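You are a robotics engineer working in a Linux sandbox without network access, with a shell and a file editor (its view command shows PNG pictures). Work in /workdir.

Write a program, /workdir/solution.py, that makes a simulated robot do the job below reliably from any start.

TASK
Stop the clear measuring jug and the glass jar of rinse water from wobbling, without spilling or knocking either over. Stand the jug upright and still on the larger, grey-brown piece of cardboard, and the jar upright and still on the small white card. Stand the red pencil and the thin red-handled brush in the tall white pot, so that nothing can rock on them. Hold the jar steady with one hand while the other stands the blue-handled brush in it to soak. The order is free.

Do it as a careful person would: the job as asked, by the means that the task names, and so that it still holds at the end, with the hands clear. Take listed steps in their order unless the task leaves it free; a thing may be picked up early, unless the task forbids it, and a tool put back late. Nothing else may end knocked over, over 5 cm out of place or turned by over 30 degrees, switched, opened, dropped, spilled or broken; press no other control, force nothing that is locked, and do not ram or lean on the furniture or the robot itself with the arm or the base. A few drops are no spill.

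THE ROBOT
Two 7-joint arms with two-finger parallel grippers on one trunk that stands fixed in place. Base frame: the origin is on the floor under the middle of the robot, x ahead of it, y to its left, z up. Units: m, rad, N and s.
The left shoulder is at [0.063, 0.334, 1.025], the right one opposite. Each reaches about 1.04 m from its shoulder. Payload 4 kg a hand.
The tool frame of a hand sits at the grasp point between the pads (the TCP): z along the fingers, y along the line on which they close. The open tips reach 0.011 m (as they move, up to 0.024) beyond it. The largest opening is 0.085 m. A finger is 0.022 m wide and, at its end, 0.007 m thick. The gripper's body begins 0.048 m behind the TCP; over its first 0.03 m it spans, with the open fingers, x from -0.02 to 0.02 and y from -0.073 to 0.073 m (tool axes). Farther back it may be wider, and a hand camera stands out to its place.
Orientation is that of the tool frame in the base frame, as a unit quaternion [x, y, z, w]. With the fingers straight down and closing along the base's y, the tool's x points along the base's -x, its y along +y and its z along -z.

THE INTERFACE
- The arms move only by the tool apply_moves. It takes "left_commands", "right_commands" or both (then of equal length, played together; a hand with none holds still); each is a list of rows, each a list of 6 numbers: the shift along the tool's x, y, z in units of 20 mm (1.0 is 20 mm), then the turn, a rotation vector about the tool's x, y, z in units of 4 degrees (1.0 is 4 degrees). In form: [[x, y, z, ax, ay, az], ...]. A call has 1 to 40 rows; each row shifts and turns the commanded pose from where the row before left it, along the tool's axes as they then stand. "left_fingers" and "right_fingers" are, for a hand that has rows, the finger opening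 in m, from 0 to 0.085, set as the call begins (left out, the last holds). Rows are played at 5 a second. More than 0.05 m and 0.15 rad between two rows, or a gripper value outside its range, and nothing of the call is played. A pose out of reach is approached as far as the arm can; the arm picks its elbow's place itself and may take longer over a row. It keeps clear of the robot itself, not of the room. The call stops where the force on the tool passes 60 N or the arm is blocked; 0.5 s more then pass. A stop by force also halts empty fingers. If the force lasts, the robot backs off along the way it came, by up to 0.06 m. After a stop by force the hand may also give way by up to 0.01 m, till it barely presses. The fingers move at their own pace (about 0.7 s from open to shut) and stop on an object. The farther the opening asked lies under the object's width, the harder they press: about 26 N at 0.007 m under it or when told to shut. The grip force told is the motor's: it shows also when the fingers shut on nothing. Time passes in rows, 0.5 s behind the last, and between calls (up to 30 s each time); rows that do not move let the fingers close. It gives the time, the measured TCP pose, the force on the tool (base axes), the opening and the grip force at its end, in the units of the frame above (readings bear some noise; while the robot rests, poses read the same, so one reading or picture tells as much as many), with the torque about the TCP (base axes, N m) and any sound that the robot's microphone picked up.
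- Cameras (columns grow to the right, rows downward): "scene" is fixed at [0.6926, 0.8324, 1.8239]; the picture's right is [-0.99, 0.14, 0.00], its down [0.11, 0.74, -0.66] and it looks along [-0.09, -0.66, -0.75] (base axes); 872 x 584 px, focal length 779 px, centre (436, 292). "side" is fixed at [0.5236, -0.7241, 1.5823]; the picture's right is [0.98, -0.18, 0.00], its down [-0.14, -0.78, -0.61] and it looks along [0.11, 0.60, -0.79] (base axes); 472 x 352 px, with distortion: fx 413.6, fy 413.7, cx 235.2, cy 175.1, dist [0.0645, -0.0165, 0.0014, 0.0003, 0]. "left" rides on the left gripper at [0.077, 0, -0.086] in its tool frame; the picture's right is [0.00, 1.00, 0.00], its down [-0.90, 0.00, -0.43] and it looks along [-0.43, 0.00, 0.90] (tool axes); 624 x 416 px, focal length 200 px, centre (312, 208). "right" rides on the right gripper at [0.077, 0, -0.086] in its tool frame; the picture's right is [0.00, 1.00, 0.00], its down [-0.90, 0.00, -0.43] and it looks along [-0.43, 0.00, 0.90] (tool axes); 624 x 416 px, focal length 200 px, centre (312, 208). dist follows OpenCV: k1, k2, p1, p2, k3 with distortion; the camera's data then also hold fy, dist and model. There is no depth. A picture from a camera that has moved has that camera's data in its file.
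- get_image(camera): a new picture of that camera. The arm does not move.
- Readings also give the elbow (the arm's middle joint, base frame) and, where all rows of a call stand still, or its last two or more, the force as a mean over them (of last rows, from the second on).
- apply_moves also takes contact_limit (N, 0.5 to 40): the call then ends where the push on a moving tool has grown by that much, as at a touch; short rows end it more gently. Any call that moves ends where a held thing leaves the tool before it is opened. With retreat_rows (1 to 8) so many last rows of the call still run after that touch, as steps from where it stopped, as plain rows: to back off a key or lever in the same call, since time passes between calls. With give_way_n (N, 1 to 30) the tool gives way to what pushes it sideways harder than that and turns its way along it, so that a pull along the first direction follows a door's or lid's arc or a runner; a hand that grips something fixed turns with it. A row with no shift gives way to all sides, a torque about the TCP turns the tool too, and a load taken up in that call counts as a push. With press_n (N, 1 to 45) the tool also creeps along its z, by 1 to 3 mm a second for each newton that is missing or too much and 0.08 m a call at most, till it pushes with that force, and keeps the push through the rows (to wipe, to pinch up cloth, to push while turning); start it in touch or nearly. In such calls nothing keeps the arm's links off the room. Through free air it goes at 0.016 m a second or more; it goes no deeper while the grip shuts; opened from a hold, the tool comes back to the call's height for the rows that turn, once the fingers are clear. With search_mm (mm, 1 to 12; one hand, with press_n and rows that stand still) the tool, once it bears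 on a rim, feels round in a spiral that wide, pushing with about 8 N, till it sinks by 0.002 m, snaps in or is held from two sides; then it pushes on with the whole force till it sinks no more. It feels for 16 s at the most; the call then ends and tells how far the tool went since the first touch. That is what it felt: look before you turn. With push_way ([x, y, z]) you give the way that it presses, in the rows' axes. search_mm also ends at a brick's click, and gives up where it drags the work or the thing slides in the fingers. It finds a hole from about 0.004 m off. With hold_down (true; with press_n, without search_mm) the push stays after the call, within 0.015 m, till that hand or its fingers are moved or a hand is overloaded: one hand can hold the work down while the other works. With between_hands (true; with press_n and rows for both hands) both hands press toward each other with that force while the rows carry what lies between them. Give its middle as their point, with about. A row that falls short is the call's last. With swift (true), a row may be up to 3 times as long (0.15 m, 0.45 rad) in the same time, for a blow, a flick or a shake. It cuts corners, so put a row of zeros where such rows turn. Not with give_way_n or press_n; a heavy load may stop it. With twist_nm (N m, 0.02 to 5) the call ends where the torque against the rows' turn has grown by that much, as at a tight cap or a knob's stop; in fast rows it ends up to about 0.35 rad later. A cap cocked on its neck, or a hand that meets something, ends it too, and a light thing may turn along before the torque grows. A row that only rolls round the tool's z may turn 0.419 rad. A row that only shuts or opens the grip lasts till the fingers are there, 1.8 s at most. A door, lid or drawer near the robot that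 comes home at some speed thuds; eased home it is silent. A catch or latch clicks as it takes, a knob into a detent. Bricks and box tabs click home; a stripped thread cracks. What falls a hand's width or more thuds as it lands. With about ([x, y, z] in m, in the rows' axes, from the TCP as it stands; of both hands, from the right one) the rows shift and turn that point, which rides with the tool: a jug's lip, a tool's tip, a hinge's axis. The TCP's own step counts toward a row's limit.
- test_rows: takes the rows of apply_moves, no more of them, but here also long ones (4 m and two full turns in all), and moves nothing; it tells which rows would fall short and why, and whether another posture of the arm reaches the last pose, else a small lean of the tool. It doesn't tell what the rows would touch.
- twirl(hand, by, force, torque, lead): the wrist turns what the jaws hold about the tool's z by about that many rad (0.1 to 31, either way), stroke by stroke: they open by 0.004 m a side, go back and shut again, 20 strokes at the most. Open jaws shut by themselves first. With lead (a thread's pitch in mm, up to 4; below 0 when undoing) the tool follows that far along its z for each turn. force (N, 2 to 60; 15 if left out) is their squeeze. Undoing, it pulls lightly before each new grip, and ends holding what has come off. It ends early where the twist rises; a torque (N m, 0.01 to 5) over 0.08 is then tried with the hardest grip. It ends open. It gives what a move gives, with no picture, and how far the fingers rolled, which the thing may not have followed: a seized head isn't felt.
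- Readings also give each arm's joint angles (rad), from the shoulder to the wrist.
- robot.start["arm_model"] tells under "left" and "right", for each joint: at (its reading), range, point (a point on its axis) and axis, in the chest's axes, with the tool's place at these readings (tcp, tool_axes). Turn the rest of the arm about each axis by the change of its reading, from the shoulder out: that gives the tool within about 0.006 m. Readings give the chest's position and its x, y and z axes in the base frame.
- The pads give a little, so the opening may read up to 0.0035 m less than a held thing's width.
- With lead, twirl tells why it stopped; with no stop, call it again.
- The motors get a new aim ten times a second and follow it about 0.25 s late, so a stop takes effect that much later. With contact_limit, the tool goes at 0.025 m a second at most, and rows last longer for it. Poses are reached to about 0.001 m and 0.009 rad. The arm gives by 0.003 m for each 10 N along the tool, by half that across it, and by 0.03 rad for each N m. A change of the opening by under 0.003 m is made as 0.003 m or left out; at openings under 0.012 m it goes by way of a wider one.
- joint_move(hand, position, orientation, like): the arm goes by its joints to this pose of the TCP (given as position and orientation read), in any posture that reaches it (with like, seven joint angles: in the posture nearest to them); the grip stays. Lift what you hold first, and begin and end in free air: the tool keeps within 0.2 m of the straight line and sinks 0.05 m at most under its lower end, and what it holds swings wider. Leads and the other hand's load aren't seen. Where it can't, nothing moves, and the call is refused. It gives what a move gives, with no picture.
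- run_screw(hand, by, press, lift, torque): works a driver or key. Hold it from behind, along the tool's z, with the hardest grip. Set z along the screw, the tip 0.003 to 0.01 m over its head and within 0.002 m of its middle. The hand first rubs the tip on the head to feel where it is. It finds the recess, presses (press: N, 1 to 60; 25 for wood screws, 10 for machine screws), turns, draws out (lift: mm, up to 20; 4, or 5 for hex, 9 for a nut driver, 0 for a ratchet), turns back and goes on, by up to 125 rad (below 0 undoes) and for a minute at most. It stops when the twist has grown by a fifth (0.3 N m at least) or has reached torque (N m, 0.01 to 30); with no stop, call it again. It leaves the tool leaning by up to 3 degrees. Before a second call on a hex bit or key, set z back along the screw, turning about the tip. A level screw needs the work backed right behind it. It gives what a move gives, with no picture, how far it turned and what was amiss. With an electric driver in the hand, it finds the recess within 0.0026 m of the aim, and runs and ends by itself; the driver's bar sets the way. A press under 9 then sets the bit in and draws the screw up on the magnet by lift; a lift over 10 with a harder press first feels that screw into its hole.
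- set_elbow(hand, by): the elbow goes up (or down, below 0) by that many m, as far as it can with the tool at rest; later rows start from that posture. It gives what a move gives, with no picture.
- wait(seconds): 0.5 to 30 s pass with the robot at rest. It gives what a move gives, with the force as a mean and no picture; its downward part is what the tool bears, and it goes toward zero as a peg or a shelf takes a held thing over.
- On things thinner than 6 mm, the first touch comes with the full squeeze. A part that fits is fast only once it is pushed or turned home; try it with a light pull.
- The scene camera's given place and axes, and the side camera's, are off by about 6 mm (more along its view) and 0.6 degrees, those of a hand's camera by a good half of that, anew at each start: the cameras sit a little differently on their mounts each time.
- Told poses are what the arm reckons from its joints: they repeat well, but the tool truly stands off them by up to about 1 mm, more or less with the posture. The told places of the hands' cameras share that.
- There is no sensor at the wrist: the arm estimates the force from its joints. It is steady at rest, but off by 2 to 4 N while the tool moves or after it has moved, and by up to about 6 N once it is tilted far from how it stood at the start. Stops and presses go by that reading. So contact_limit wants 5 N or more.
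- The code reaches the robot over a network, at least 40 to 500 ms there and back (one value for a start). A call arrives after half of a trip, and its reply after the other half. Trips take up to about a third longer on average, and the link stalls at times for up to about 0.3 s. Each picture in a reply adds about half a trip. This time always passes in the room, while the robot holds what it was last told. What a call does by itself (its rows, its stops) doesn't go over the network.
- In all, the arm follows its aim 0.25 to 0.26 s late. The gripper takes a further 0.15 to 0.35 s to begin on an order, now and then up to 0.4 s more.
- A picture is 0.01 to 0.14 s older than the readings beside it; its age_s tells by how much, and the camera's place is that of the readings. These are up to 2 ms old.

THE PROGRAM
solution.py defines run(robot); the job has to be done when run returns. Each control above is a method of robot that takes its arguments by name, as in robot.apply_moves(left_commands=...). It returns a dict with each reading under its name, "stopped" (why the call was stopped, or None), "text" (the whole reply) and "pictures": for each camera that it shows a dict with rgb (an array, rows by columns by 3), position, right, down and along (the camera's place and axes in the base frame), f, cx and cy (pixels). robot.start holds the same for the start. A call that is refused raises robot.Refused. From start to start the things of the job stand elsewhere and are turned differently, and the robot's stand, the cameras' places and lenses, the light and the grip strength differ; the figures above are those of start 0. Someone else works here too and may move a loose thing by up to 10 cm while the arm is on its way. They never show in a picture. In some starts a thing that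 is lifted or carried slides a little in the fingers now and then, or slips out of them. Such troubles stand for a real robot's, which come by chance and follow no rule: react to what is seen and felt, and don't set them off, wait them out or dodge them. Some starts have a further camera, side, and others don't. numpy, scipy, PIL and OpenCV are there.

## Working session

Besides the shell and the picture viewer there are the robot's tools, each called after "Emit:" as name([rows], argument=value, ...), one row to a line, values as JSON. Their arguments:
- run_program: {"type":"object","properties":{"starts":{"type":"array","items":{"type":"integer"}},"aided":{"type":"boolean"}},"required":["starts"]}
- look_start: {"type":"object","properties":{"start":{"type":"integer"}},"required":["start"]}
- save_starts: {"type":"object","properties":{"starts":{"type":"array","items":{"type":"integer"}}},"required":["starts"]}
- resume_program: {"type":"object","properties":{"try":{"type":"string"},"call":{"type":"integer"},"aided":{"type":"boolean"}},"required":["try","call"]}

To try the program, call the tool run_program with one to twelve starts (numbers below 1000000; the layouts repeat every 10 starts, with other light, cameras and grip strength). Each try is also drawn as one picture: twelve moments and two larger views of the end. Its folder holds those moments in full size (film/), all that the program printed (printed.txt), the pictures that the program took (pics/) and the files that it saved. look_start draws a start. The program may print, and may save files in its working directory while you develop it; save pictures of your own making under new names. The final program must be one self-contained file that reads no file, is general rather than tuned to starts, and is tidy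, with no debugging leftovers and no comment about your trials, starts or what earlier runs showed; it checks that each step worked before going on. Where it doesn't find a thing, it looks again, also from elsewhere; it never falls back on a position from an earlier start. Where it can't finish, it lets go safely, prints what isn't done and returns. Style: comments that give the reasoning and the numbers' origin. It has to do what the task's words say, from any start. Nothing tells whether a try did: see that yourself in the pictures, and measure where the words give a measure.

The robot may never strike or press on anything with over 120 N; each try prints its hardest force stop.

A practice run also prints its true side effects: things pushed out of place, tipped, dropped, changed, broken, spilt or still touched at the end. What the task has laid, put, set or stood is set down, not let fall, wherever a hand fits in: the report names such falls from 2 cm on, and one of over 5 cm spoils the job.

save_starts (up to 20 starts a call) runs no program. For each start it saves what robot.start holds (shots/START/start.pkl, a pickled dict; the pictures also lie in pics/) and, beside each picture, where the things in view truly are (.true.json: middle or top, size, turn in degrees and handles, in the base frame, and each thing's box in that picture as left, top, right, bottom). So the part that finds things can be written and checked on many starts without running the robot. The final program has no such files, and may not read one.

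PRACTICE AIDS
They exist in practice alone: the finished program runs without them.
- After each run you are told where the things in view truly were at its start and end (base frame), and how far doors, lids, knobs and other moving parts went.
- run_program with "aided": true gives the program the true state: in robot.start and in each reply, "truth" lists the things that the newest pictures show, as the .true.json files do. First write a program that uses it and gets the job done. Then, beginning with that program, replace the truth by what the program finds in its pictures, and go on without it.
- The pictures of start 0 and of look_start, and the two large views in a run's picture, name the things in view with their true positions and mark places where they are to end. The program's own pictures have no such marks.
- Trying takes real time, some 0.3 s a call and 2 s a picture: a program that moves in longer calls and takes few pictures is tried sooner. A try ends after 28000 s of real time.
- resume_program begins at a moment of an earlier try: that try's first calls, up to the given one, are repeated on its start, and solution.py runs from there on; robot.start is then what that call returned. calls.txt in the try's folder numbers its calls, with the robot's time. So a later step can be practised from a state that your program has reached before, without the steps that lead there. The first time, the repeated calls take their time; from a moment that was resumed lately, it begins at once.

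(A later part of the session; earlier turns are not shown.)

```bash
cd /workdir && cat src/c_view.py src/d_things.py
```

```text
# ---------------------------------------------------------------- pictures

# Channels of a View. Logarithms of colour ratios stay the same in light and in shade.
PALE, RED, DARK, SEEN = range(4)
# The part of the table that the arms can reach, in x and y.
AREA = np.array([[0.28, 1.10], [-0.64, 0.64]])


def sample(image, pixels):
    """The image read between its pixels, at positions (..., 2)."""
    flat = np.clip(pixels.reshape(-1, 2), -1, 4000).astype(np.float32)
    padded = np.pad(flat, ((0, -len(flat) % 1024), (0, 0))).reshape(-1, 1024, 2)   # remap wants 2-D
    values = cv2.remap(image, padded, None, cv2.INTER_LINEAR, borderMode=cv2.BORDER_REPLICATE)
    return values.reshape(-1, *image.shape[2:])[:len(flat)].reshape(pixels.shape[:-1] + image.shape[2:])


def project(camera, points):
    """The pixel positions of points (..., 3)."""
    axes = np.float32([camera["right"], camera["down"], camera["along"]])
    local = (points.reshape(-1, 3).astype(np.float32) - np.float32(camera["position"])) @ axes.T
    scale = np.float32(camera["f"]) / np.maximum(local[:, 2:], np.float32(1e-3))
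    centre = np.float32([camera["cx"] - 0.5, camera["cy"] - 0.5])   # counted from pixel middles
    return (local[:, :2] * scale + centre).reshape(points.shape[:-1] + (2,))


def blur(image, sigma):
    return cv2.GaussianBlur(image, (0, 0), sigma)


def grid(*axes):
    return np.stack(np.meshgrid(*axes, indexing="ij"), axis=-1)


def plane(height, pitch):
    """Points (rows, columns, 3) of a level plane over the AREA."""
    return grid(np.arange(*AREA[0], pitch), np.arange(*AREA[1], pitch), [height])[:, :, 0]


def climb(score, start, steps, rounds=4):
    """The best of score (rows of parameters -> values) near start, by a pattern search whose
    steps halve. A parameter with no step stays as it is."""
    best, steps = np.array(start, float), np.array(steps, float)
    moves = np.array(list(itertools.product(*[(0, -1, 1) if s else (0,) for s in steps])))
    moves = moves[np.abs(moves).sum(axis=1) <= 2]
    for _ in range(rounds):
        for _ in range(12):
            values = score(best + moves * steps)
            if values.argmax() == 0:
                break
            best = best + moves[values.argmax()] * steps
        steps /= 2
    return best, float(values.max())


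class View:
    """A hand camera's picture, as channels that tell the things from the yellow wood."""

    def __init__(self, picture, hand, tool, balls):
        """balls: centres and radii round the camera's own hand, and round the other arm."""
        self.picture, self.hand, self.tool, self.balls = picture, hand, tool, balls
        r, g, b = np.moveaxis(np.log(blur(picture["rgb"].astype(np.float32), 0.7) + 8), 2, 0)
        self.image = np.dstack([b - (r + g) / 2, r - g, -(r + g + b) / 3, np.ones_like(r)])

    def mounted(self, error):
        """Correct the camera for how it sits on its mount (shift and turn in the tool frame),
        and mark what the robot hides."""
        told, R = self.picture, self.tool[:3, :3]
        turn = Rotation.from_rotvec(R @ error[3:])
        self.position = told["position"] + R @ error[:3]
        self.camera = c = dict(told, position=self.position,
                               **{k: turn.apply(told[k]) for k in ("right", "down", "along")})
        down, right = np.indices(self.image.shape[:2], np.float32)[..., None] + 0.5
        rays = unit(c["f"] * c["along"] + (right - c["cx"]) * c["right"] + (down - c["cy"]) * c["down"])
        own, other = (self.covered(rays.astype(np.float32), *balls) for balls in self.balls)
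        palm = down[..., 0] - c["cy"] > 0.58 * c["f"]   # begins 30 degrees below the camera's axis
        hidden = np.maximum.accumulate(own, axis=0) | palm | other   # the hand fills all below its outline
        self.image[..., SEEN] = ndimage.binary_erosion(~hidden, iterations=3)
        return self

    def covered(self, rays, centres, radii):
        to = centres - self.position
        distance = np.linalg.norm(to, axis=1)
        apart = distance > radii + 0.02   # leaves out the camera's own housing
        return (rays @ np.float32(to[apart].T) > np.sqrt(distance[apart] ** 2 - radii[apart] ** 2)).any(axis=2)

    def at(self, points):
        """The channels (..., 4) where the points show."""
        return sample(self.image, project(self.camera, points))


def shift_from_fingers(views):
    """How far a hand's camera sits from its told place. The open pads (as pictured: 19 mm
    wide, 8 mm thick) are colourless against the wood in the mean of its pictures, and their
    outline stands where the camera's true place puts it."""
    rgb = np.mean([view.picture["rgb"] for view in views], axis=0).astype(np.float32)
    yellow = blur(rgb[..., :2].mean(axis=2) - rgb[..., 2], 0.7)
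    x, y, z = 0.0095, OPEN / 2, finger_reach(OPEN)
    corners = np.array([(x, y + 0.008, z - 0.005), (x, y + 0.008, z), (x, y, z), (-x, y, z), (-x, y, z - 0.033)])
    share = np.linspace(0.15, 0.85, 8)[:, None]
    edge = np.vstack([a + share * (b - a) for a, b in zip(corners, corners[1:])])
    outward = np.repeat([(0, 1, 0), (0, 0, 1), (0, -1, 0), (0, -1, 0)], len(share), axis=0) * 0.0007
    edge, outward = (np.vstack([v, v * (1, -1, 1)]) for v in (edge, outward))

    def contrast(shifts):
        outer, inner = (sample(yellow, project(views[0].picture, transform(views[0].tool, side - shifts[:, None])))
                        for side in (edge + outward, edge - outward))
        return np.tanh((outer - inner) / 40).mean(axis=1)

    shifts = grid(*[np.arange(-0.012, 0.0121, 0.0008)] * 3).reshape(-1, 3)   # over three times the told error
    return climb(contrast, shifts[contrast(shifts).argmax()], [0.0004] * 3)[0]


def grain_matches(views, table):
    """Rows (view, view, point, point): where two views put the same scratch or spot of the
    table top, found by tracking between their maps of that plane."""
    pitch, window = 0.0015, (25, 25)
    points, maps, matches = plane(table, pitch), [], []
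    for view in views:
        channels = view.at(points)
        detail = channels[..., DARK] - blur(channels[..., DARK], 4)
        detail /= np.sqrt(blur(detail ** 2, 6) + 1e-4)
        maps.append((np.uint8(np.clip(128 + 40 * detail, 0, 255)),
                     cv2.erode(np.uint8(channels[..., SEEN] > 0.99), np.ones(window))))
    for (i, (first, seen_first)), (j, (second, seen_second)) in itertools.combinations(enumerate(maps), 2):
        spots = cv2.goodFeaturesToTrack(first, 150, 0.05, 15, mask=seen_first & seen_second, blockSize=11)
        if spots is None:
            continue
        tracked = cv2.calcOpticalFlowPyrLK(first, second, spots, None, winSize=window, maxLevel=1)[0]
        for a, b in zip(spots[:, 0], tracked[:, 0]):
            if np.abs(a - b).max() < 10 and cv2.matchTemplate(
                    cv2.getRectSubPix(first, window, a), cv2.getRectSubPix(second, window, b),
                    cv2.TM_CCOEFF_NORMED)[0, 0] > 0.7:
                matches.append([i, j] + [c for p in (a, b) for c in (*(AREA[:, 0] + p[::-1] * pitch), table)])
    return np.array(matches)


def calibrate(views):
    """The mounting error of each hand's camera and the height of the table, such that all
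    views agree on the table top and the fingers stay where they are seen."""
    hands = ("left", "right")
    shifts = np.array([shift_from_fingers([v for v in views if v.hand == hand]) for hand in hands])
    hand = np.array([hands.index(view.hand) for view in views])
    tools = np.array([view.tool[:3, :3] for view in views])
    for view, h in zip(views, hand):
        view.mounted(np.r_[shifts[h], 0, 0, 0])
    places = np.array([view.position for view in views])
    desk = 0.75   # the usual height of a desk; only where the search begins
    matches = grain_matches(views, desk)
    to_fingertips = np.array([-0.068, 0, 0.097])   # from the camera, in the tool frame

    def residuals(mm):
        change, table = mm[:12].reshape(2, 6) / 1000, desk + mm[12] / 1000
        hits = []
        for k, point in ((matches[:, 0].astype(int), matches[:, 2:5]), (matches[:, 1].astype(int), matches[:, 5:])):
            shift, turn = (np.einsum("nij,nj->ni", tools[k], c[hand[k]]) for c in (change[:, :3], change[:, 3:]))
            origin, ray = places[k] + shift, point - places[k]
            ray = ray + np.cross(turn, ray)
            hits.append(origin[:, :2] + ray[:, :2] * (table - origin[:, 2:]) / ray[:, 2:])
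        fingers = change[:, :3] + np.cross(change[:, 3:], to_fingertips)
        # The fingers' outline is as sure as some thirty matches.
        return 1000 * np.r_[(hits[0] - hits[1]).ravel(), np.tile(fingers.ravel(), 30)]

    mm = least_squares(residuals, np.zeros(13), loss="cauchy", f_scale=0.5).x
    errors = mm[:12].reshape(2, 6) / 1000 + np.pad(shifts, ((0, 0), (0, 3)))
    return dict(zip(hands, errors)), desk + mm[12] / 1000


class Template:
    """A thing's outline in its own frame, as parts (points, normals, channel, contrast, width).
    Without a width a part is an edge, and the channel is higher by about the contrast behind
    it than before it. With one it is a line that stands out so against both sides."""

    def __init__(self, *parts):
        rows = np.float32([(*point, *(sign * normal), channel, contrast, width)
                           for points, normals, channel, contrast, width in parts
                           for sign in ((1, -1) if width else (1,))
                           for point, normal in zip(points, np.broadcast_to(normals, np.shape(points)))])
        self.points, self.normals = rows[:, :3], rows[:, 3:6]
        self.channel, self.contrast, self.width = rows[:, 6].astype(int), rows[:, 7], rows[:, 8:]

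    def beyond(self, x):
        """The part of the outline that lies beyond this x."""
        part = Template.__new__(Template)
        part.__dict__ = {name: value[self.points[:, 0] > x] for name, value in vars(self).items()}
        return part

    def fit(self, views, poses, spread=0.0):
        """For a stack of poses, how well the views bear the outline out: about 0.75 if all of
        it shows as due, 0 by chance. The channels are read spread away from each edge, which
        is the misplacement that is put up with, and never less than 1.5 pixels."""
        poses, index = np.float32(poses), np.arange(len(self.points))
        marks = transform(poses, self.points[::len(index) // 4])
        total, weight, nearest = np.zeros((3, len(poses)))
        for view in views:
            shown = view.at(marks)[..., SEEN].any(axis=1)
            if not shown.any():
                continue
            pixel = np.linalg.norm(marks[shown].mean(axis=1) - view.position, axis=1) / view.camera["f"]
            step = np.float32(max(spread, 1.5 * np.median(pixel)))
            inner = view.at(transform(poses[shown], self.points - self.normals * step * (self.width == 0)))
            outer = view.at(transform(poses[shown], self.points + self.normals * (step + self.width / 2)))
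            seen = inner[..., SEEN] * outer[..., SEEN]
            rise = (inner[:, index, self.channel] - outer[:, index, self.channel]) / self.contrast
            # A strong edge counts little more than a due one; near views count for more.
            near = pixel ** -2
            total[shown] += near * (seen * rise / (0.3 + np.abs(rise))).mean(axis=1)
            weight[shown] += near * seen.mean(axis=1)
            nearest[shown] = np.maximum(nearest[shown], near)
        return total / np.maximum(weight, 0.6 * nearest + 1)   # what is mostly hidden is not borne out


# ---------------------------------------------------------------- the things
# Sizes and contrasts are as measured in calibrated close pictures of each thing.
# A thing's place is a row: x, y, height of its lowest point, yaw, lean to x, lean to y.

def circle(radius, height, channel, contrast, width=0.0, count=36):
    return ring(radius, height, count), ring(1, 0, count), channel, contrast, width


def segment(start, end, count, normal, channel, contrast, width=0.0):
    return np.linspace(start, end, count), np.array(normal, float), channel, contrast, width


def offsets(x=(0,), y=(0,), height=(0,), yaw=(0,), lean_x=(0,), lean_y=(0,)):
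    return grid(x, y, height, yaw, lean_x, lean_y).reshape(-1, 6).astype(float)


class Kind:
    """How one thing looks and how it is searched for. The search begins on a grid of that
    pitch; each stage (template, spread, offsets, keep) tries the offsets on the places that
    the stage before has kept, and the best are then refined with those steps. The body is
    points on the thing; sure is the score above which it counts as found."""

    def __init__(self, name, body, outline, sure, pitch, stages, steps, foot=0.0):
        self.name, self.body, self.outline, self.sure, self.foot = name, body, outline, sure, foot
        self.pitch, self.stages, self.steps = pitch, stages, steps

    def poses(self, places):
        lean = np.radians(np.column_stack([-places[:, 5], places[:, 4], np.zeros(len(places))]))
        T = np.tile(np.eye(4), (len(places), 1, 1))
        T[:, :3, :3] = (Rotation.from_rotvec(lean) * Rotation.from_rotvec(np.radians(places[:, 3:4]) * UP)).as_matrix()
        T[:, :3, 3] = places[:, :3] + self.foot * np.sin(np.linalg.norm(lean, axis=1))[:, None] * UP
        return T

    def pose(self, place):
        return self.poses(place[None])[0]

    def fit(self, template, views, places, spread=0.0):
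        return np.concatenate([template.fit(views, self.poses(part), spread)
                               for part in np.array_split(places, 1 + len(places) // 5000)])

    def refine(self, views, place, steps=None):
        for spread in (0.003, 0.0):
            place, score = climb(lambda p: self.fit(self.outline, views, p, spread), place, steps or self.steps)
        return place, score

    def search(self, views, table, area=AREA):
        """Likely places in the area with their scores, the best first."""
        places = offsets(np.arange(*area[0], self.pitch), np.arange(*area[1], self.pitch), [table])
        for template, spread, tries, keep in self.stages:
            places = (places[:, None] + tries).reshape(-1, 6)
            scores = self.fit(template, views, places, spread)
            order = np.argsort(-scores)
            # Only the best of each small cell is kept, so that one false blob can't fill the list.
            cells = np.round(places[order, :2] / (4 * self.pitch))
            places = places[order[np.sort(np.unique(cells, axis=0, return_index=True)[1])[:keep]]]
        return sorted((self.refine(views, place) for place in places), key=lambda found: -found[1])

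    def match(self, template, view, poses, spread):
        return template.fit([view], poses, spread)

    def best_pose(self, template, views, poses, tries, steps, doubt=0.0):
        """The best pose of a family, and its score. poses turns rows of parameters into poses,
        the best of the tries are refined, and doubt is taken off for each unit of a parameter."""
        def score(rows, spread=0.0):
            fits = [self.match(template, view, poses(rows), spread) for view in views]
            return np.mean(fits, axis=0) - (np.abs(rows) * doubt).sum(axis=1)

        best, value = max((climb(score, row, steps) for row in tries[np.argsort(-score(tries, 0.002))[:5]]),
                          key=lambda found: found[1])
        return poses(best[None])[0], value

    def in_hand(self, view, tool, hold):
        """The thing's pose in the tool frame, and its score. Between flat pads it can only
        slide and swivel in their plane, away from the hold that it had."""
        def poses(rows):
            T = np.tile(np.eye(4), (len(rows), 1, 1))
            T[:, :3, :3] = Rotation.from_rotvec(np.radians(rows[:, 2:]) * (0, 1, 0)).as_matrix()
            T[:, [0, 2], 3] = rows[:, :2]
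            return tool @ T @ hold

        slides = np.arange(-0.03, 0.031, 0.005)
        tries = grid(slides, slides, np.arange(-30, 30.1, 1.5)).reshape(-1, 3)
        T, score = self.best_pose(self.outline, [view], poses, tries, [0.002, 0.002, 0.7], (1.5, 1.5, 0.002))
        return np.linalg.inv(tool) @ T, score


def sheet(name, length, width, contrast):
    """A flat card: paler than the wood along all four sides."""
    def sides(count):
        x, y, z = length / 2, width / 2, 0.001
        return Template(*[part for s in (1, -1) for part in (
            segment((-0.9 * x, s * y, z), (0.9 * x, s * y, z), count, (0, s, 0), PALE, contrast),
            segment((s * x, -0.85 * y, z), (s * x, 0.85 * y, z), count, (s, 0, 0), PALE, contrast))])

    blob = Template(circle(0.55 * length, 0, PALE, contrast, count=12))
    body = grid(np.linspace(-length, length, 9) / 2, np.linspace(-width, width, 6) / 2, [0.0]).reshape(-1, 3)
    return Kind(name, body, sides(10), 0.52, 0.006,
                [(blob, 0.3 * length, offsets(), 80),
                 (sides(4), 0.007, offsets(x=np.arange(-2, 3) * 0.007, y=np.arange(-2, 3) * 0.007,
                                           yaw=np.arange(0, 180, 10)), 3)],
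                [0.003, 0.003, 0, 3, 0, 0])


class Stick(Kind):
    """A pencil or brush. Its x runs from the end that goes down into the pot or jar, at 0, to
    its length. Bands are (from, to, width, channel, contrast); the longest is the handle."""

    def __init__(self, name, length, thickness, bands):
        self.length, self.thickness = length, thickness
        parts = []
        for start, end, width, channel, contrast in bands:
            count = max(3, int((end - start) / 0.007))
            parts.append(segment((start + 0.003, 0, 0), (end - 0.003, 0, 0), count, (0, 1, 0), channel, contrast, width))
            parts += [segment((x, -0.001, 0), (x, 0.001, 0), 3, (s, 0, 0), channel, contrast)
                      for x, s in ((start, -1), (end, 1))]
        start, end, width, channel, contrast = max(bands, key=lambda band: band[1] - band[0])
        spot = Template((np.zeros((4, 3)), heading(np.arange(0, 180, 45)), channel, contrast, width))
        line = Template(segment((-0.04, 0, 0), (0.04, 0, 0), 8, (0, 1, 0), channel, contrast, width))
        outline = Template(*parts)
        super().__init__(name, np.linspace((0, 0, 0), (length, 0, 0), 24), outline, 0.45, 0.0025,
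                         [(spot, 0.003, offsets(), 150), (line, 0.003, offsets(yaw=np.arange(0, 180, 3)), 12)],
                         [0.0015, 0.0015, 0, 1, 0, 0])

    def search(self, views, table, area=AREA):
        return super().search(views, table + self.thickness / 2, area)

    def refine(self, views, place, steps=None):
        """The place is somewhere along the stick, either way round: slide to where the bands fit."""
        tries = np.array([place + np.r_[-slide * heading(place[3] + turn), turn, 0, 0]
                          for turn in (-2, 0, 2, 178, 180, 182) for slide in np.arange(-0.01, self.length, 0.003)])
        return super().refine(views, tries[self.fit(self.outline, views, tries, 0.003).argmax()], steps)

    def match(self, template, view, poses, spread):
        """A stick that is off the table shows its sides square to the line of sight."""
        facing = poses.copy()
        facing[:, :3, 1] = unit(np.cross(view.position - poses[:, :3, 3], poses[:, :3, 0]))
        return template.fit([view], facing, spread)

    def standing(self, views, centre, mouth):
        """Pose and score of the stick in a vessel: it rests on the rim at some bearing, with
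        its foot anywhere on the floor."""
        def poses(rows):
            T = np.tile(np.eye(4), (len(rows), 1, 1))
            T[:, :3, 3] = centre + np.column_stack([rows[:, 1:], np.full(len(rows), mouth.floor)])
            rim = centre + UP * mouth.height + heading(rows[:, 0]) * (mouth.radius - self.thickness / 2)
            T[:, :3, 0] = unit(rim - T[:, :3, 3])
            return T

        across = np.linspace(-mouth.radius, mouth.radius, 9)
        tries = grid(np.arange(0, 360, 6.0), across, across).reshape(-1, 3)
        tries = tries[np.hypot(tries[:, 1], tries[:, 2]) <= mouth.radius]
        return self.best_pose(self.outline.beyond(mouth.height - mouth.floor), views, poses, tries, [3, 0.003, 0.003])


CARDBOARD = sheet("cardboard", 0.150, 0.090, 0.15)
CARD = sheet("white card", 0.110, 0.070, 0.35)

# The pencil goes in eraser first and the thin brush handle first, which spares point and hairs.
PENCIL = Stick("pencil", 0.172, 0.0075, [(0.0, 0.022, 0.007, PALE, 0.2), (0.022, 0.156, 0.007, RED, 0.25)])
THIN_BRUSH = Stick("thin brush", 0.189, 0.006, [(0.0, 0.137, 0.005, RED, 0.3), (0.137, 0.169, 0.005, PALE, 0.2),
                                                (0.169, 0.187, 0.003, DARK, 0.3)])
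BLUE_BRUSH = Stick("blue brush", 0.253, 0.008, [(0.0, 0.032, 0.010, RED, -0.3), (0.032, 0.048, 0.008, PALE, 0.2),
                                                (0.048, 0.253, 0.007, PALE, 0.5)])

POT_RADIUS, POT_HEIGHT = 0.030, 0.125
POT_OUTLINE = Template(circle(POT_RADIUS + 0.001, POT_HEIGHT, PALE, 0.3), circle(0.0255, POT_HEIGHT, DARK, 0.4),
                       circle(0.029, POT_HEIGHT, DARK, -0.3, 0.003, count=18))
POT = Kind("pot", tube(POT_RADIUS, POT_RADIUS, POT_HEIGHT), POT_OUTLINE, 0.42, 0.004,
           [(POT_OUTLINE, 0.004, offsets(), 4)], [0.002, 0.002, 0, 0, 0, 0])

# The jar shows by the dark ring of its lip and by its green water.
JAR_RADIUS, JAR_HEIGHT = 0.032, 0.085
JAR_OUTLINE = Template(circle(0.028, JAR_HEIGHT, DARK, 0.3, 0.002), circle(0.031, 0.028, RED, -0.15))
JAR = Kind("jar", tube(JAR_RADIUS, JAR_RADIUS, JAR_HEIGHT), JAR_OUTLINE, 0.42, 0.004,
           [(Template(circle(0.031, 0.028, RED, -0.15, count=16)), 0.005, offsets(), 12),
            (JAR_OUTLINE, 0.0, offsets(x=np.arange(-4, 5) * 0.002, y=np.arange(-4, 5) * 0.002), 4)],
           [0.002, 0.002, 0, 0, 0, 0], foot=JAR_RADIUS)

# The jug is nearly invisible, but its bottom, rim and handle are a little less yellow than
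# the wood behind them. Its x points to the spout.
JUG_FOOT, JUG_RIM, JUG_HEIGHT = 0.049, 0.059, 0.145
JUG_BOTTOM = circle(JUG_FOOT, 0.004, PALE, 0.1)
SPOUT = 0.012 * np.clip(1 - np.abs((np.arange(48) * 7.5 + 180) % 360 - 180) / 40, 0, 1)[:, None] ** 1.5
JUG_OUTLINE = Template(
    JUG_BOTTOM, (ring(JUG_RIM, JUG_HEIGHT, 48) + SPOUT * ring(1, 0, 48), ring(1, 0, 48), PALE, 0.05, 0.002),
    *[segment((-0.066, s * 0.0105, 0.14), (-0.088, s * 0.0105, 0.14), 8, (0, s, 0), PALE, 0.08) for s in (1, -1)])
LEANS = np.arange(-12, 12.1, 1.0)
JUG_HANDLE = grid([-0.08, -0.1], [-0.01, 0.01], np.linspace(0.03, JUG_HEIGHT, 9)).reshape(-1, 3)
JUG = Kind("jug", np.vstack([tube(JUG_FOOT, JUG_RIM, JUG_HEIGHT), JUG_HANDLE]), JUG_OUTLINE, 0.3, 0.005,
           [(Template(JUG_BOTTOM), 0.005, offsets(), 6),
            (Template(JUG_BOTTOM), 0.0, offsets(x=np.arange(-3, 4) * 0.0015, y=np.arange(-3, 4) * 0.0015), 4),
            (Template(circle(JUG_RIM, JUG_HEIGHT, PALE, 0.05, 0.002)), 0.0, offsets(lean_x=LEANS, lean_y=LEANS), 4),
            (JUG_OUTLINE, 0.0, offsets(yaw=np.arange(0, 360, 4)), 3)],
           [0.002, 0.002, 0, 4, 1, 1], foot=JUG_FOOT)


# Small glasses are no part of the job, but stand in the way and show no silhouette.
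GLASS_OUTLINE = Template(circle(0.020, 0.050, DARK, 0.25, 0.002, count=24), circle(0.017, 0.004, PALE, 0.1, count=12))
GLASS = Kind("glass", tube(0.022, 0.022, 0.05), GLASS_OUTLINE, 0.36, 0.003,
             [(GLASS_OUTLINE, 0.0, offsets(), 10)], [0.0015, 0.0015, 0, 0, 0, 0])

THINGS = (JUG, JAR, POT, CARDBOARD, CARD, BLUE_BRUSH, THIN_BRUSH, PENCIL)
Mouth = namedtuple("Mouth", "radius height floor")
MOUTHS = {POT: Mouth(0.026, POT_HEIGHT, 0.006), JAR: Mouth(0.026, JAR_HEIGHT, 0.005)}
BASES = {JUG: CARDBOARD, JAR: CARD}
HOMES = {BLUE_BRUSH: JAR, PENCIL: POT, THIN_BRUSH: POT}
GOALS = {**BASES, **HOMES}
```

```bash
cd /workdir && cat src/e_clutter.py src/f_space.py src/g_room.py
```

```text
def silhouettes(view, points):
    """For a map of the table's plane: where the view shows it, and where it shows something
    other than wood. The wood's own paleness, which sheen and shade change slowly, is what is
    left when all that is narrower than 0.24 m has been wiped out."""
    channels = view.at(points)
    seen = channels[..., SEEN] > 0.99
    pale, red = (np.where(seen, channels[..., c] - np.median(channels[seen, c]), 0) for c in (PALE, RED))
    odd = (pale - ndimage.grey_opening(blur(pale, 1), size=61) > 0.13) | (np.abs(red) > 0.12)
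    return np.dstack([seen, ndimage.binary_dilation(ndimage.binary_closing(odd, iterations=2)) & seen])


def find_clutter(views, table, known):
    """Points in whatever stands on the table besides the known points. Space is free where
    the views look through it onto wood."""
    pitch = 0.004
    points = plane(table, pitch)
    feet = points[::2, ::2].reshape(-1, 3)
    footprints = cKDTree(known[:, :2])
    feet = feet[footprints.query(feet[:, :2])[0] > 0.02]
    voxels = feet[:, None] + np.arange(0.004, 0.25, 0.008)[:, None] * UP
    votes = 0
    for view in views:
        eye = view.position
        behind = eye[:2] + (voxels[..., :2] - eye[:2]) * (eye[2] - table) / (eye[2] - voxels[..., 2:])
        maps = np.pad(np.float32(silhouettes(view, points)), ((1, 1), (1, 1), (0, 0)))
        votes = votes + (sample(maps, ((behind - AREA[:, 0]) / pitch + 1)[..., ::-1]) > 0.5)
    looks, hits = np.moveaxis(votes, 2, 0)
    # One view in five may be wrong, and nothing floats.
    solid = np.logical_and.accumulate((hits >= 2) & (hits >= 0.8 * looks), axis=1)
    glasses = [GLASS.body + place[:3] for place, score in GLASS.search(views, table)
               if score > GLASS.sure and footprints.query(place[:2])[0] > 0.015]
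    return np.vstack([voxels[solid]] + glasses)


# ---------------------------------------------------------------- planning

WRIST = 0.31    # from the TCP back to the wrist joint, by the arm model
ROOMY = 0.03    # a gap that is wide enough for all errors of sight and of the arm together
NO_LOAD = np.zeros((0, 3))

# A way to do something: its cost, the tool poses that straight moves pass, and points on
# what the hand carries (in the tool frame). A cost of 1 is as bad as brushing past a thing.
Option = namedtuple("Option", "cost path load", defaults=[NO_LOAD])
Plan = namedtuple("Plan", "cost arm path posture")


def load_points(kind, hold):
    return transform(hold, kind.body[::1 + len(kind.body) // 40])


class Space:
    """The free space round one arm."""

    def __init__(self, arm, obstacles, table):
        self.arm, self.tree, self.table = arm, cKDTree(obstacles), table

    def gaps(self, centres, radii):
        return np.minimum(self.tree.query(centres, distance_upper_bound=0.1)[0], 0.1) - radii

    def hand_gaps(self, tools, opening, load, working):
        """The least gap round hand and load at each tool pose. At work, the pads and the load
        are meant to come down to the table. The trunk and the arms' bases stand at x < 0.12."""
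        balls = hand_balls(opening)
        hand, load = transform(tools, balls[:, :3]), transform(tools, load)
        over_table = hand[..., 2] - balls[:, 3] - self.table + working * 0.04 * (np.arange(len(balls)) < 4)
        return np.concatenate([self.gaps(hand, balls[:, 3]), over_table, hand[..., 0] - balls[:, 3] - 0.12,
                               self.gaps(load, 0.0), load[..., 2] - self.table + working * 0.04], axis=-1).min(axis=-1)

    def link_gaps(self, q):
        centres = self.arm.links(q)
        return np.minimum(self.gaps(centres, LINK_RADIUS), centres[..., 2] - LINK_RADIUS - self.table).min(axis=-1)

    def choose(self, options, opening, stay=False):
        """The Plan for the best option that the arm can follow without touching anything, or
        None. With stay, the arm begins from the posture that it has."""
        arm = self.arm
        costs, paths, loads = (np.array(column) for column in zip(*options))
        spans = np.linalg.norm(paths[..., :3, 3] - WRIST * paths[..., :3, 2] - arm.points[1], axis=2)
        # Beyond 0.73 m the arm is straight; under 0.28 m it folds onto itself.
        index = np.flatnonzero((spans.max(axis=1) < 0.728) & (spans.min(axis=1) > 0.28))
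        if not len(index):
            return None
        poses = [paths[index, 0]]
        for a, b in zip(paths[index].swapaxes(0, 1), paths[index].swapaxes(0, 1)[1:]):
            count = int(np.ceil(np.linalg.norm(a[:, :3, 3] - b[:, :3, 3], axis=1).max() / 0.025 + 0.5))
            poses += [blend(a, b, step / count) for step in range(1, count + 1)]
        poses = np.array(poses)
        gaps = self.hand_gaps(poses, opening, loads[index], True)
        gaps[0] = np.minimum(gaps[0], self.hand_gaps(poses[0], arm.opening, NO_LOAD, True))   # as it arrives
        costs = costs[index] + tightness(gaps) + 10 * np.maximum(spans[index].max(axis=1) - 0.69, 0)

        # The best are tried from postures with the wrist bent either way and rolled three ways.
        seeds = [arm.joints] if stay else [REST + (0, 0, 0, 0, 0, bend, roll) for bend in (0, -1.6) for roll in (-2, 0, 2)]
        tried = np.repeat(np.argsort(costs)[:60], len(seeds))
        seeds = np.tile(seeds, (len(tried) // len(seeds), 1))
        first, miss = arm.solve(poses[0, tried], seeds, 40, None if stay else seeds)
        track = [first]
        for targets in poses[1:, tried]:
            q, error = arm.solve(targets, track[-1], 5)
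            track, miss = track + [q], np.maximum(miss, error)
        track = np.array(track)
        to_limit = np.minimum(track - arm.low, arm.high - track).min(axis=(0, 2))
        link_gaps = self.link_gaps(track.reshape(-1, 7)).reshape(track.shape[:2])
        costs = (costs[tried] + tightness(link_gaps) + 2 * np.maximum(0.3 - to_limit, 0)
                 + 0.05 * np.abs(first - REST).max(axis=1) + 0.1 * np.ptp(track, axis=0).max(axis=1))
        costs[(miss > 0.002) | (to_limit < 0.05)] = np.inf
        best = costs.argmin()
        if np.isfinite(costs[best]):
            return Plan(costs[best], arm, list(paths[index[tried[best]]]), first[best])

    def route(self, goal):
        """Postures that lead to the goal by straight joint moves: the shortest way through the
        direct postures and ones with the hand lifted over them."""
        arm = self.arm
        load = load_points(arm.held, arm.hold) if arm.held else NO_LOAD

        def gaps(q):
            return np.minimum(self.hand_gaps(arm.forward(q)[0], arm.opening, load, False), self.link_gaps(q))

        def length(a, b):
            q = np.linspace(a, b, 3 + int(np.abs(a - b).max() / 0.05))
            found = gaps(q)
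            # Near an end it may be as tight as that end is.
            away = np.abs(q[:, None] - ends).max(axis=2)
            if (found < np.minimum(ROOMY, (end_gaps - 0.003 + 0.05 * away).min(axis=1))).any():
                return 0
            return 0.5 + np.linalg.norm(a - b)

        ends = np.array([arm.joints, goal])
        end_gaps = gaps(ends)
        if length(*ends):
            return [goal]
        direct = np.linspace(*ends, 5)
        lifts = [(0, 0, 0.06), (0, 0, 0.14), (0, 0, 0.25), (0, 0.15 * arm.side, 0.15), (0.15, 0, 0.15), (-0.1, 0, 0.15)]
        targets = np.array([shifted(T, lift) for T in arm.forward(direct)[0] for lift in lifts])
        nodes = arm.solve(targets, np.repeat(direct, len(lifts), axis=0), 25)[0]
        nodes = np.vstack([ends, nodes[gaps(nodes) > ROOMY]])
        lengths = np.zeros((len(nodes), len(nodes)))
        for i, j in itertools.combinations(range(len(nodes)), 2):
            lengths[i, j] = length(nodes[i], nodes[j])
        total, before = dijkstra(lengths, directed=False, indices=1, return_predecessors=True)
        if not np.isfinite(total[0]):
            raise Setback(f"the {arm.name} arm has no free way")
        way = [before[0]]
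        while way[-1] != 1:
            way.append(before[way[-1]])
        return nodes[way]


def tightness(gaps):
    """The cost of the gaps (steps, n) along each of n ways."""
    short = np.clip(1 - gaps / ROOMY, 0, None) ** 2
    return np.where(gaps.min(axis=0) > 0, short.max(axis=0) + short.mean(axis=0), np.inf)


# ---------------------------------------------------------------- the room

BALL = unit(np.array([p for p in itertools.product((-1.0, 0.0, 1.0), repeat=3) if any(p)]))
# Where a hand looks from to see its half of the table: x, y to its own side, z and pitch.
# The hands stay above 1.03 m, well over anything that stands on a desk.
LOOKOUTS = ((0.50, 0.13, 1.06, 80), (0.76, 0.13, 1.06, 65), (0.68, 0.38, 1.06, 75))
PARKED = (0.42, 0.40, 1.12, 75)


class Room:
    """What the robot knows of its surroundings, and how it finds out more."""

    def __init__(self, robot):
        self.robot, self.readings = robot, dict(robot.start)
        self.arms = [Arm(robot, name, self.readings) for name in ("left", "right")]
        self.mounts, self.table = None, 0.75   # until calibrate has measured both
        self.poses = {}     # of the things that have been found and are not in a hand
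        self.places = {}    # of those among them that rest on the table
        self.clutter = NO_LOAD

    def other(self, arm):
        return self.arms[arm is self.arms[0]]

    def is_home(self, stick):
        return stick in self.poses and stick not in self.places

    def middle(self, kind):
        return transform(self.poses[kind], kind.body).mean(axis=0)

    def put(self, kind, place):
        self.places[kind], self.poses[kind] = place, kind.pose(place)

    def forget(self, kind):
        self.poses.pop(kind, None)
        self.places.pop(kind, None)

    # -- moving about

    def space(self, arm, ignore=None, other_postures=None):
        """The space left by the other arm and by all but the ignored thing. Flat things and
        lying sticks, all under 12 mm, count as table."""
        other = self.other(arm)
        centres, radii = map(np.concatenate, zip(*map(other.balls, other_postures or [other.joints])))
        clutter = self.clutter
        if ignore in self.poses and len(clutter):   # what seems to touch a thing is blur of the outline
            clutter = clutter[cKDTree(transform(self.poses[ignore], ignore.body)).query(clutter)[0] > 0.012]
        points = [clutter, (centres[:, None] + radii[:, None, None] * BALL).reshape(-1, 3)]
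        points += [transform(T, kind.body) for kind, T in self.poses.items() if kind is not ignore]
        if other.held:
            points.append(transform(other.pose @ other.hold, other.held.body))
        points = np.vstack(points)
        return Space(arm, points[points[:, 2] > self.table + 0.012], self.table)

    def plan(self, what, options, opening, arms=None, ignore=None, stay=False):
        plans = [self.space(arm, ignore).choose(options, opening, stay) for arm in arms or self.arms if options]
        if not any(plans):
            raise Setback(f"there is no room to {what}")
        return min(filter(None, plans), key=lambda plan: plan.cost)

    def travel(self, arm, posture):
        for via in self.space(arm).route(posture):
            arm.swing(via)

    def go(self, arm, station):
        x, y, z, pitch = station
        T = aimed([x, y * arm.side, z], 0, pitch)
        if gap(arm.pose, T)[0] > 0.01:
            self.travel(arm, arm.solve(T[None], REST[None], 50, REST)[0][0])

    # -- looking

    def view(self, arm, picture):
        hand, other = hand_balls(arm.opening), self.other(arm)
        view = View(picture, arm.name, arm.pose, ((transform(arm.pose, hand[:, :3]), hand[:, 3]), other.balls(other.joints)))
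        return view.mounted(self.mounts[arm.name]) if self.mounts else view

    def look(self, arm):
        reply = self.robot.get_image(camera=arm.name)
        self.readings.update(reply)
        return self.view(arm, reply["pictures"][arm.name])

    def look_at(self, arm, point, distance, pitches, cost=lambda azimuth: 0.0):
        """Bring the camera to a free place that far from the point, and take a picture. The
        point then lies 10 degrees off the fingers' direction, clear of fingers and border."""
        options = []
        for azimuth, pitch in itertools.product(range(0, 360, 15), pitches):
            T = aimed(point, azimuth, pitch)
            sight = T[:3, :3] @ np.array([-0.17, 0, 0.98])
            options.append(Option(cost(azimuth), [shifted(T, -distance * sight - T[:3, :3] @ (0.077, 0, -0.086))]))
        self.travel(arm, self.plan("look", options, OPEN, [arm]).posture)
        return self.look(arm)

    def spot(self, kind, views, reach=None):
        """Search the views for a thing on the table, all over or within reach of where it was
        last. Tells whether it was found."""
        area = AREA if reach is None else self.middle(kind)[:2, None] + (-reach, reach)
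        found = [(score, place) for place, score in kind.search(views, self.table, area)
                 if score > kind.sure and not self.mistaken(kind, views, place)]
        if kind in self.places:
            place, score = kind.refine(views, self.places[kind])
            if score > kind.sure:
                found.append((score + 0.1, place))   # most things stay where they are
        if found:
            self.put(kind, max(found, key=lambda pair: pair[0])[1])
        return bool(found)

    def mistaken(self, kind, views, place):
        """The pencil and the thin brush look alike, but for the brush's long head."""
        if kind not in (PENCIL, THIN_BRUSH):
            return False
        twin = PENCIL if kind is THIN_BRUSH else THIN_BRUSH
        middle = transform(kind.pose(place), kind.body).mean(axis=0)
        brush = THIN_BRUSH.refine(views, place)[0]
        has_head = THIN_BRUSH.fit(THIN_BRUSH.outline.beyond(0.163), views, brush[None])[0] > 0.5
        on_twin = twin in self.places and np.linalg.norm(self.middle(twin) - middle) < 0.02
        return has_head != (kind is THIN_BRUSH) or (on_twin and not has_head)

    def spot_at_home(self, stick, views):
        """Search the views for a stick that stands in its vessel. Tells whether it was found."""
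        vessel = HOMES[stick]
        if vessel not in self.poses:
            return False
        T, score = stick.standing(views, self.poses[vessel][:3, 3], MOUTHS[vessel])
        if score > 0.3:
            self.forget(stick)
            self.poses[stick] = T
        return score > 0.3

    def survey(self):
        """Look over the whole table with both hands, and find everything afresh."""
        views = [] if self.mounts else [self.view(arm, self.robot.start["pictures"][arm.name]) for arm in self.arms]
        for arm in self.arms:
            self.go(arm, PARKED)
        for arm in self.arms:
            views.append(self.look(arm))
            for lookout in LOOKOUTS:
                self.go(arm, lookout)
                views.append(self.look(arm))
            self.go(arm, PARKED)
        if not self.mounts:
            self.mounts, self.table = calibrate(views)
            for view in views:
                view.mounted(self.mounts[view.hand])
        for kind in THINGS:
            self.find(kind, views)
        known = [transform(T, kind.body) for kind, T in self.poses.items()]
        self.clutter = find_clutter(views, self.table, np.vstack(known + [np.zeros((1, 3))]))

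    def find(self, kind, views):
        """Find a thing on the table or in its vessel. If the views don't show it, look closely
        from two sides at where it was last, and at its vessel."""
        def seen():
            return self.spot(kind, views) or (kind in HOMES and self.spot_at_home(kind, views))

        if seen():
            return
        for point in [self.middle(k) for k in (kind, HOMES.get(kind)) if k in self.poses]:
            arm, views = self.arms[int(point[1] < 0)], []
            try:
                for side in (-60, 60):
                    views.append(self.look_at(arm, point, 0.33, (75, 60), lambda azimuth: angle_between(
                        heading(azimuth), heading(side)) / 100))
            except Setback as setback:
                print(f"Looking for the {kind.name}: {setback}.")
            self.go(arm, PARKED)
            if views and seen():
                return
        self.forget(kind)
```

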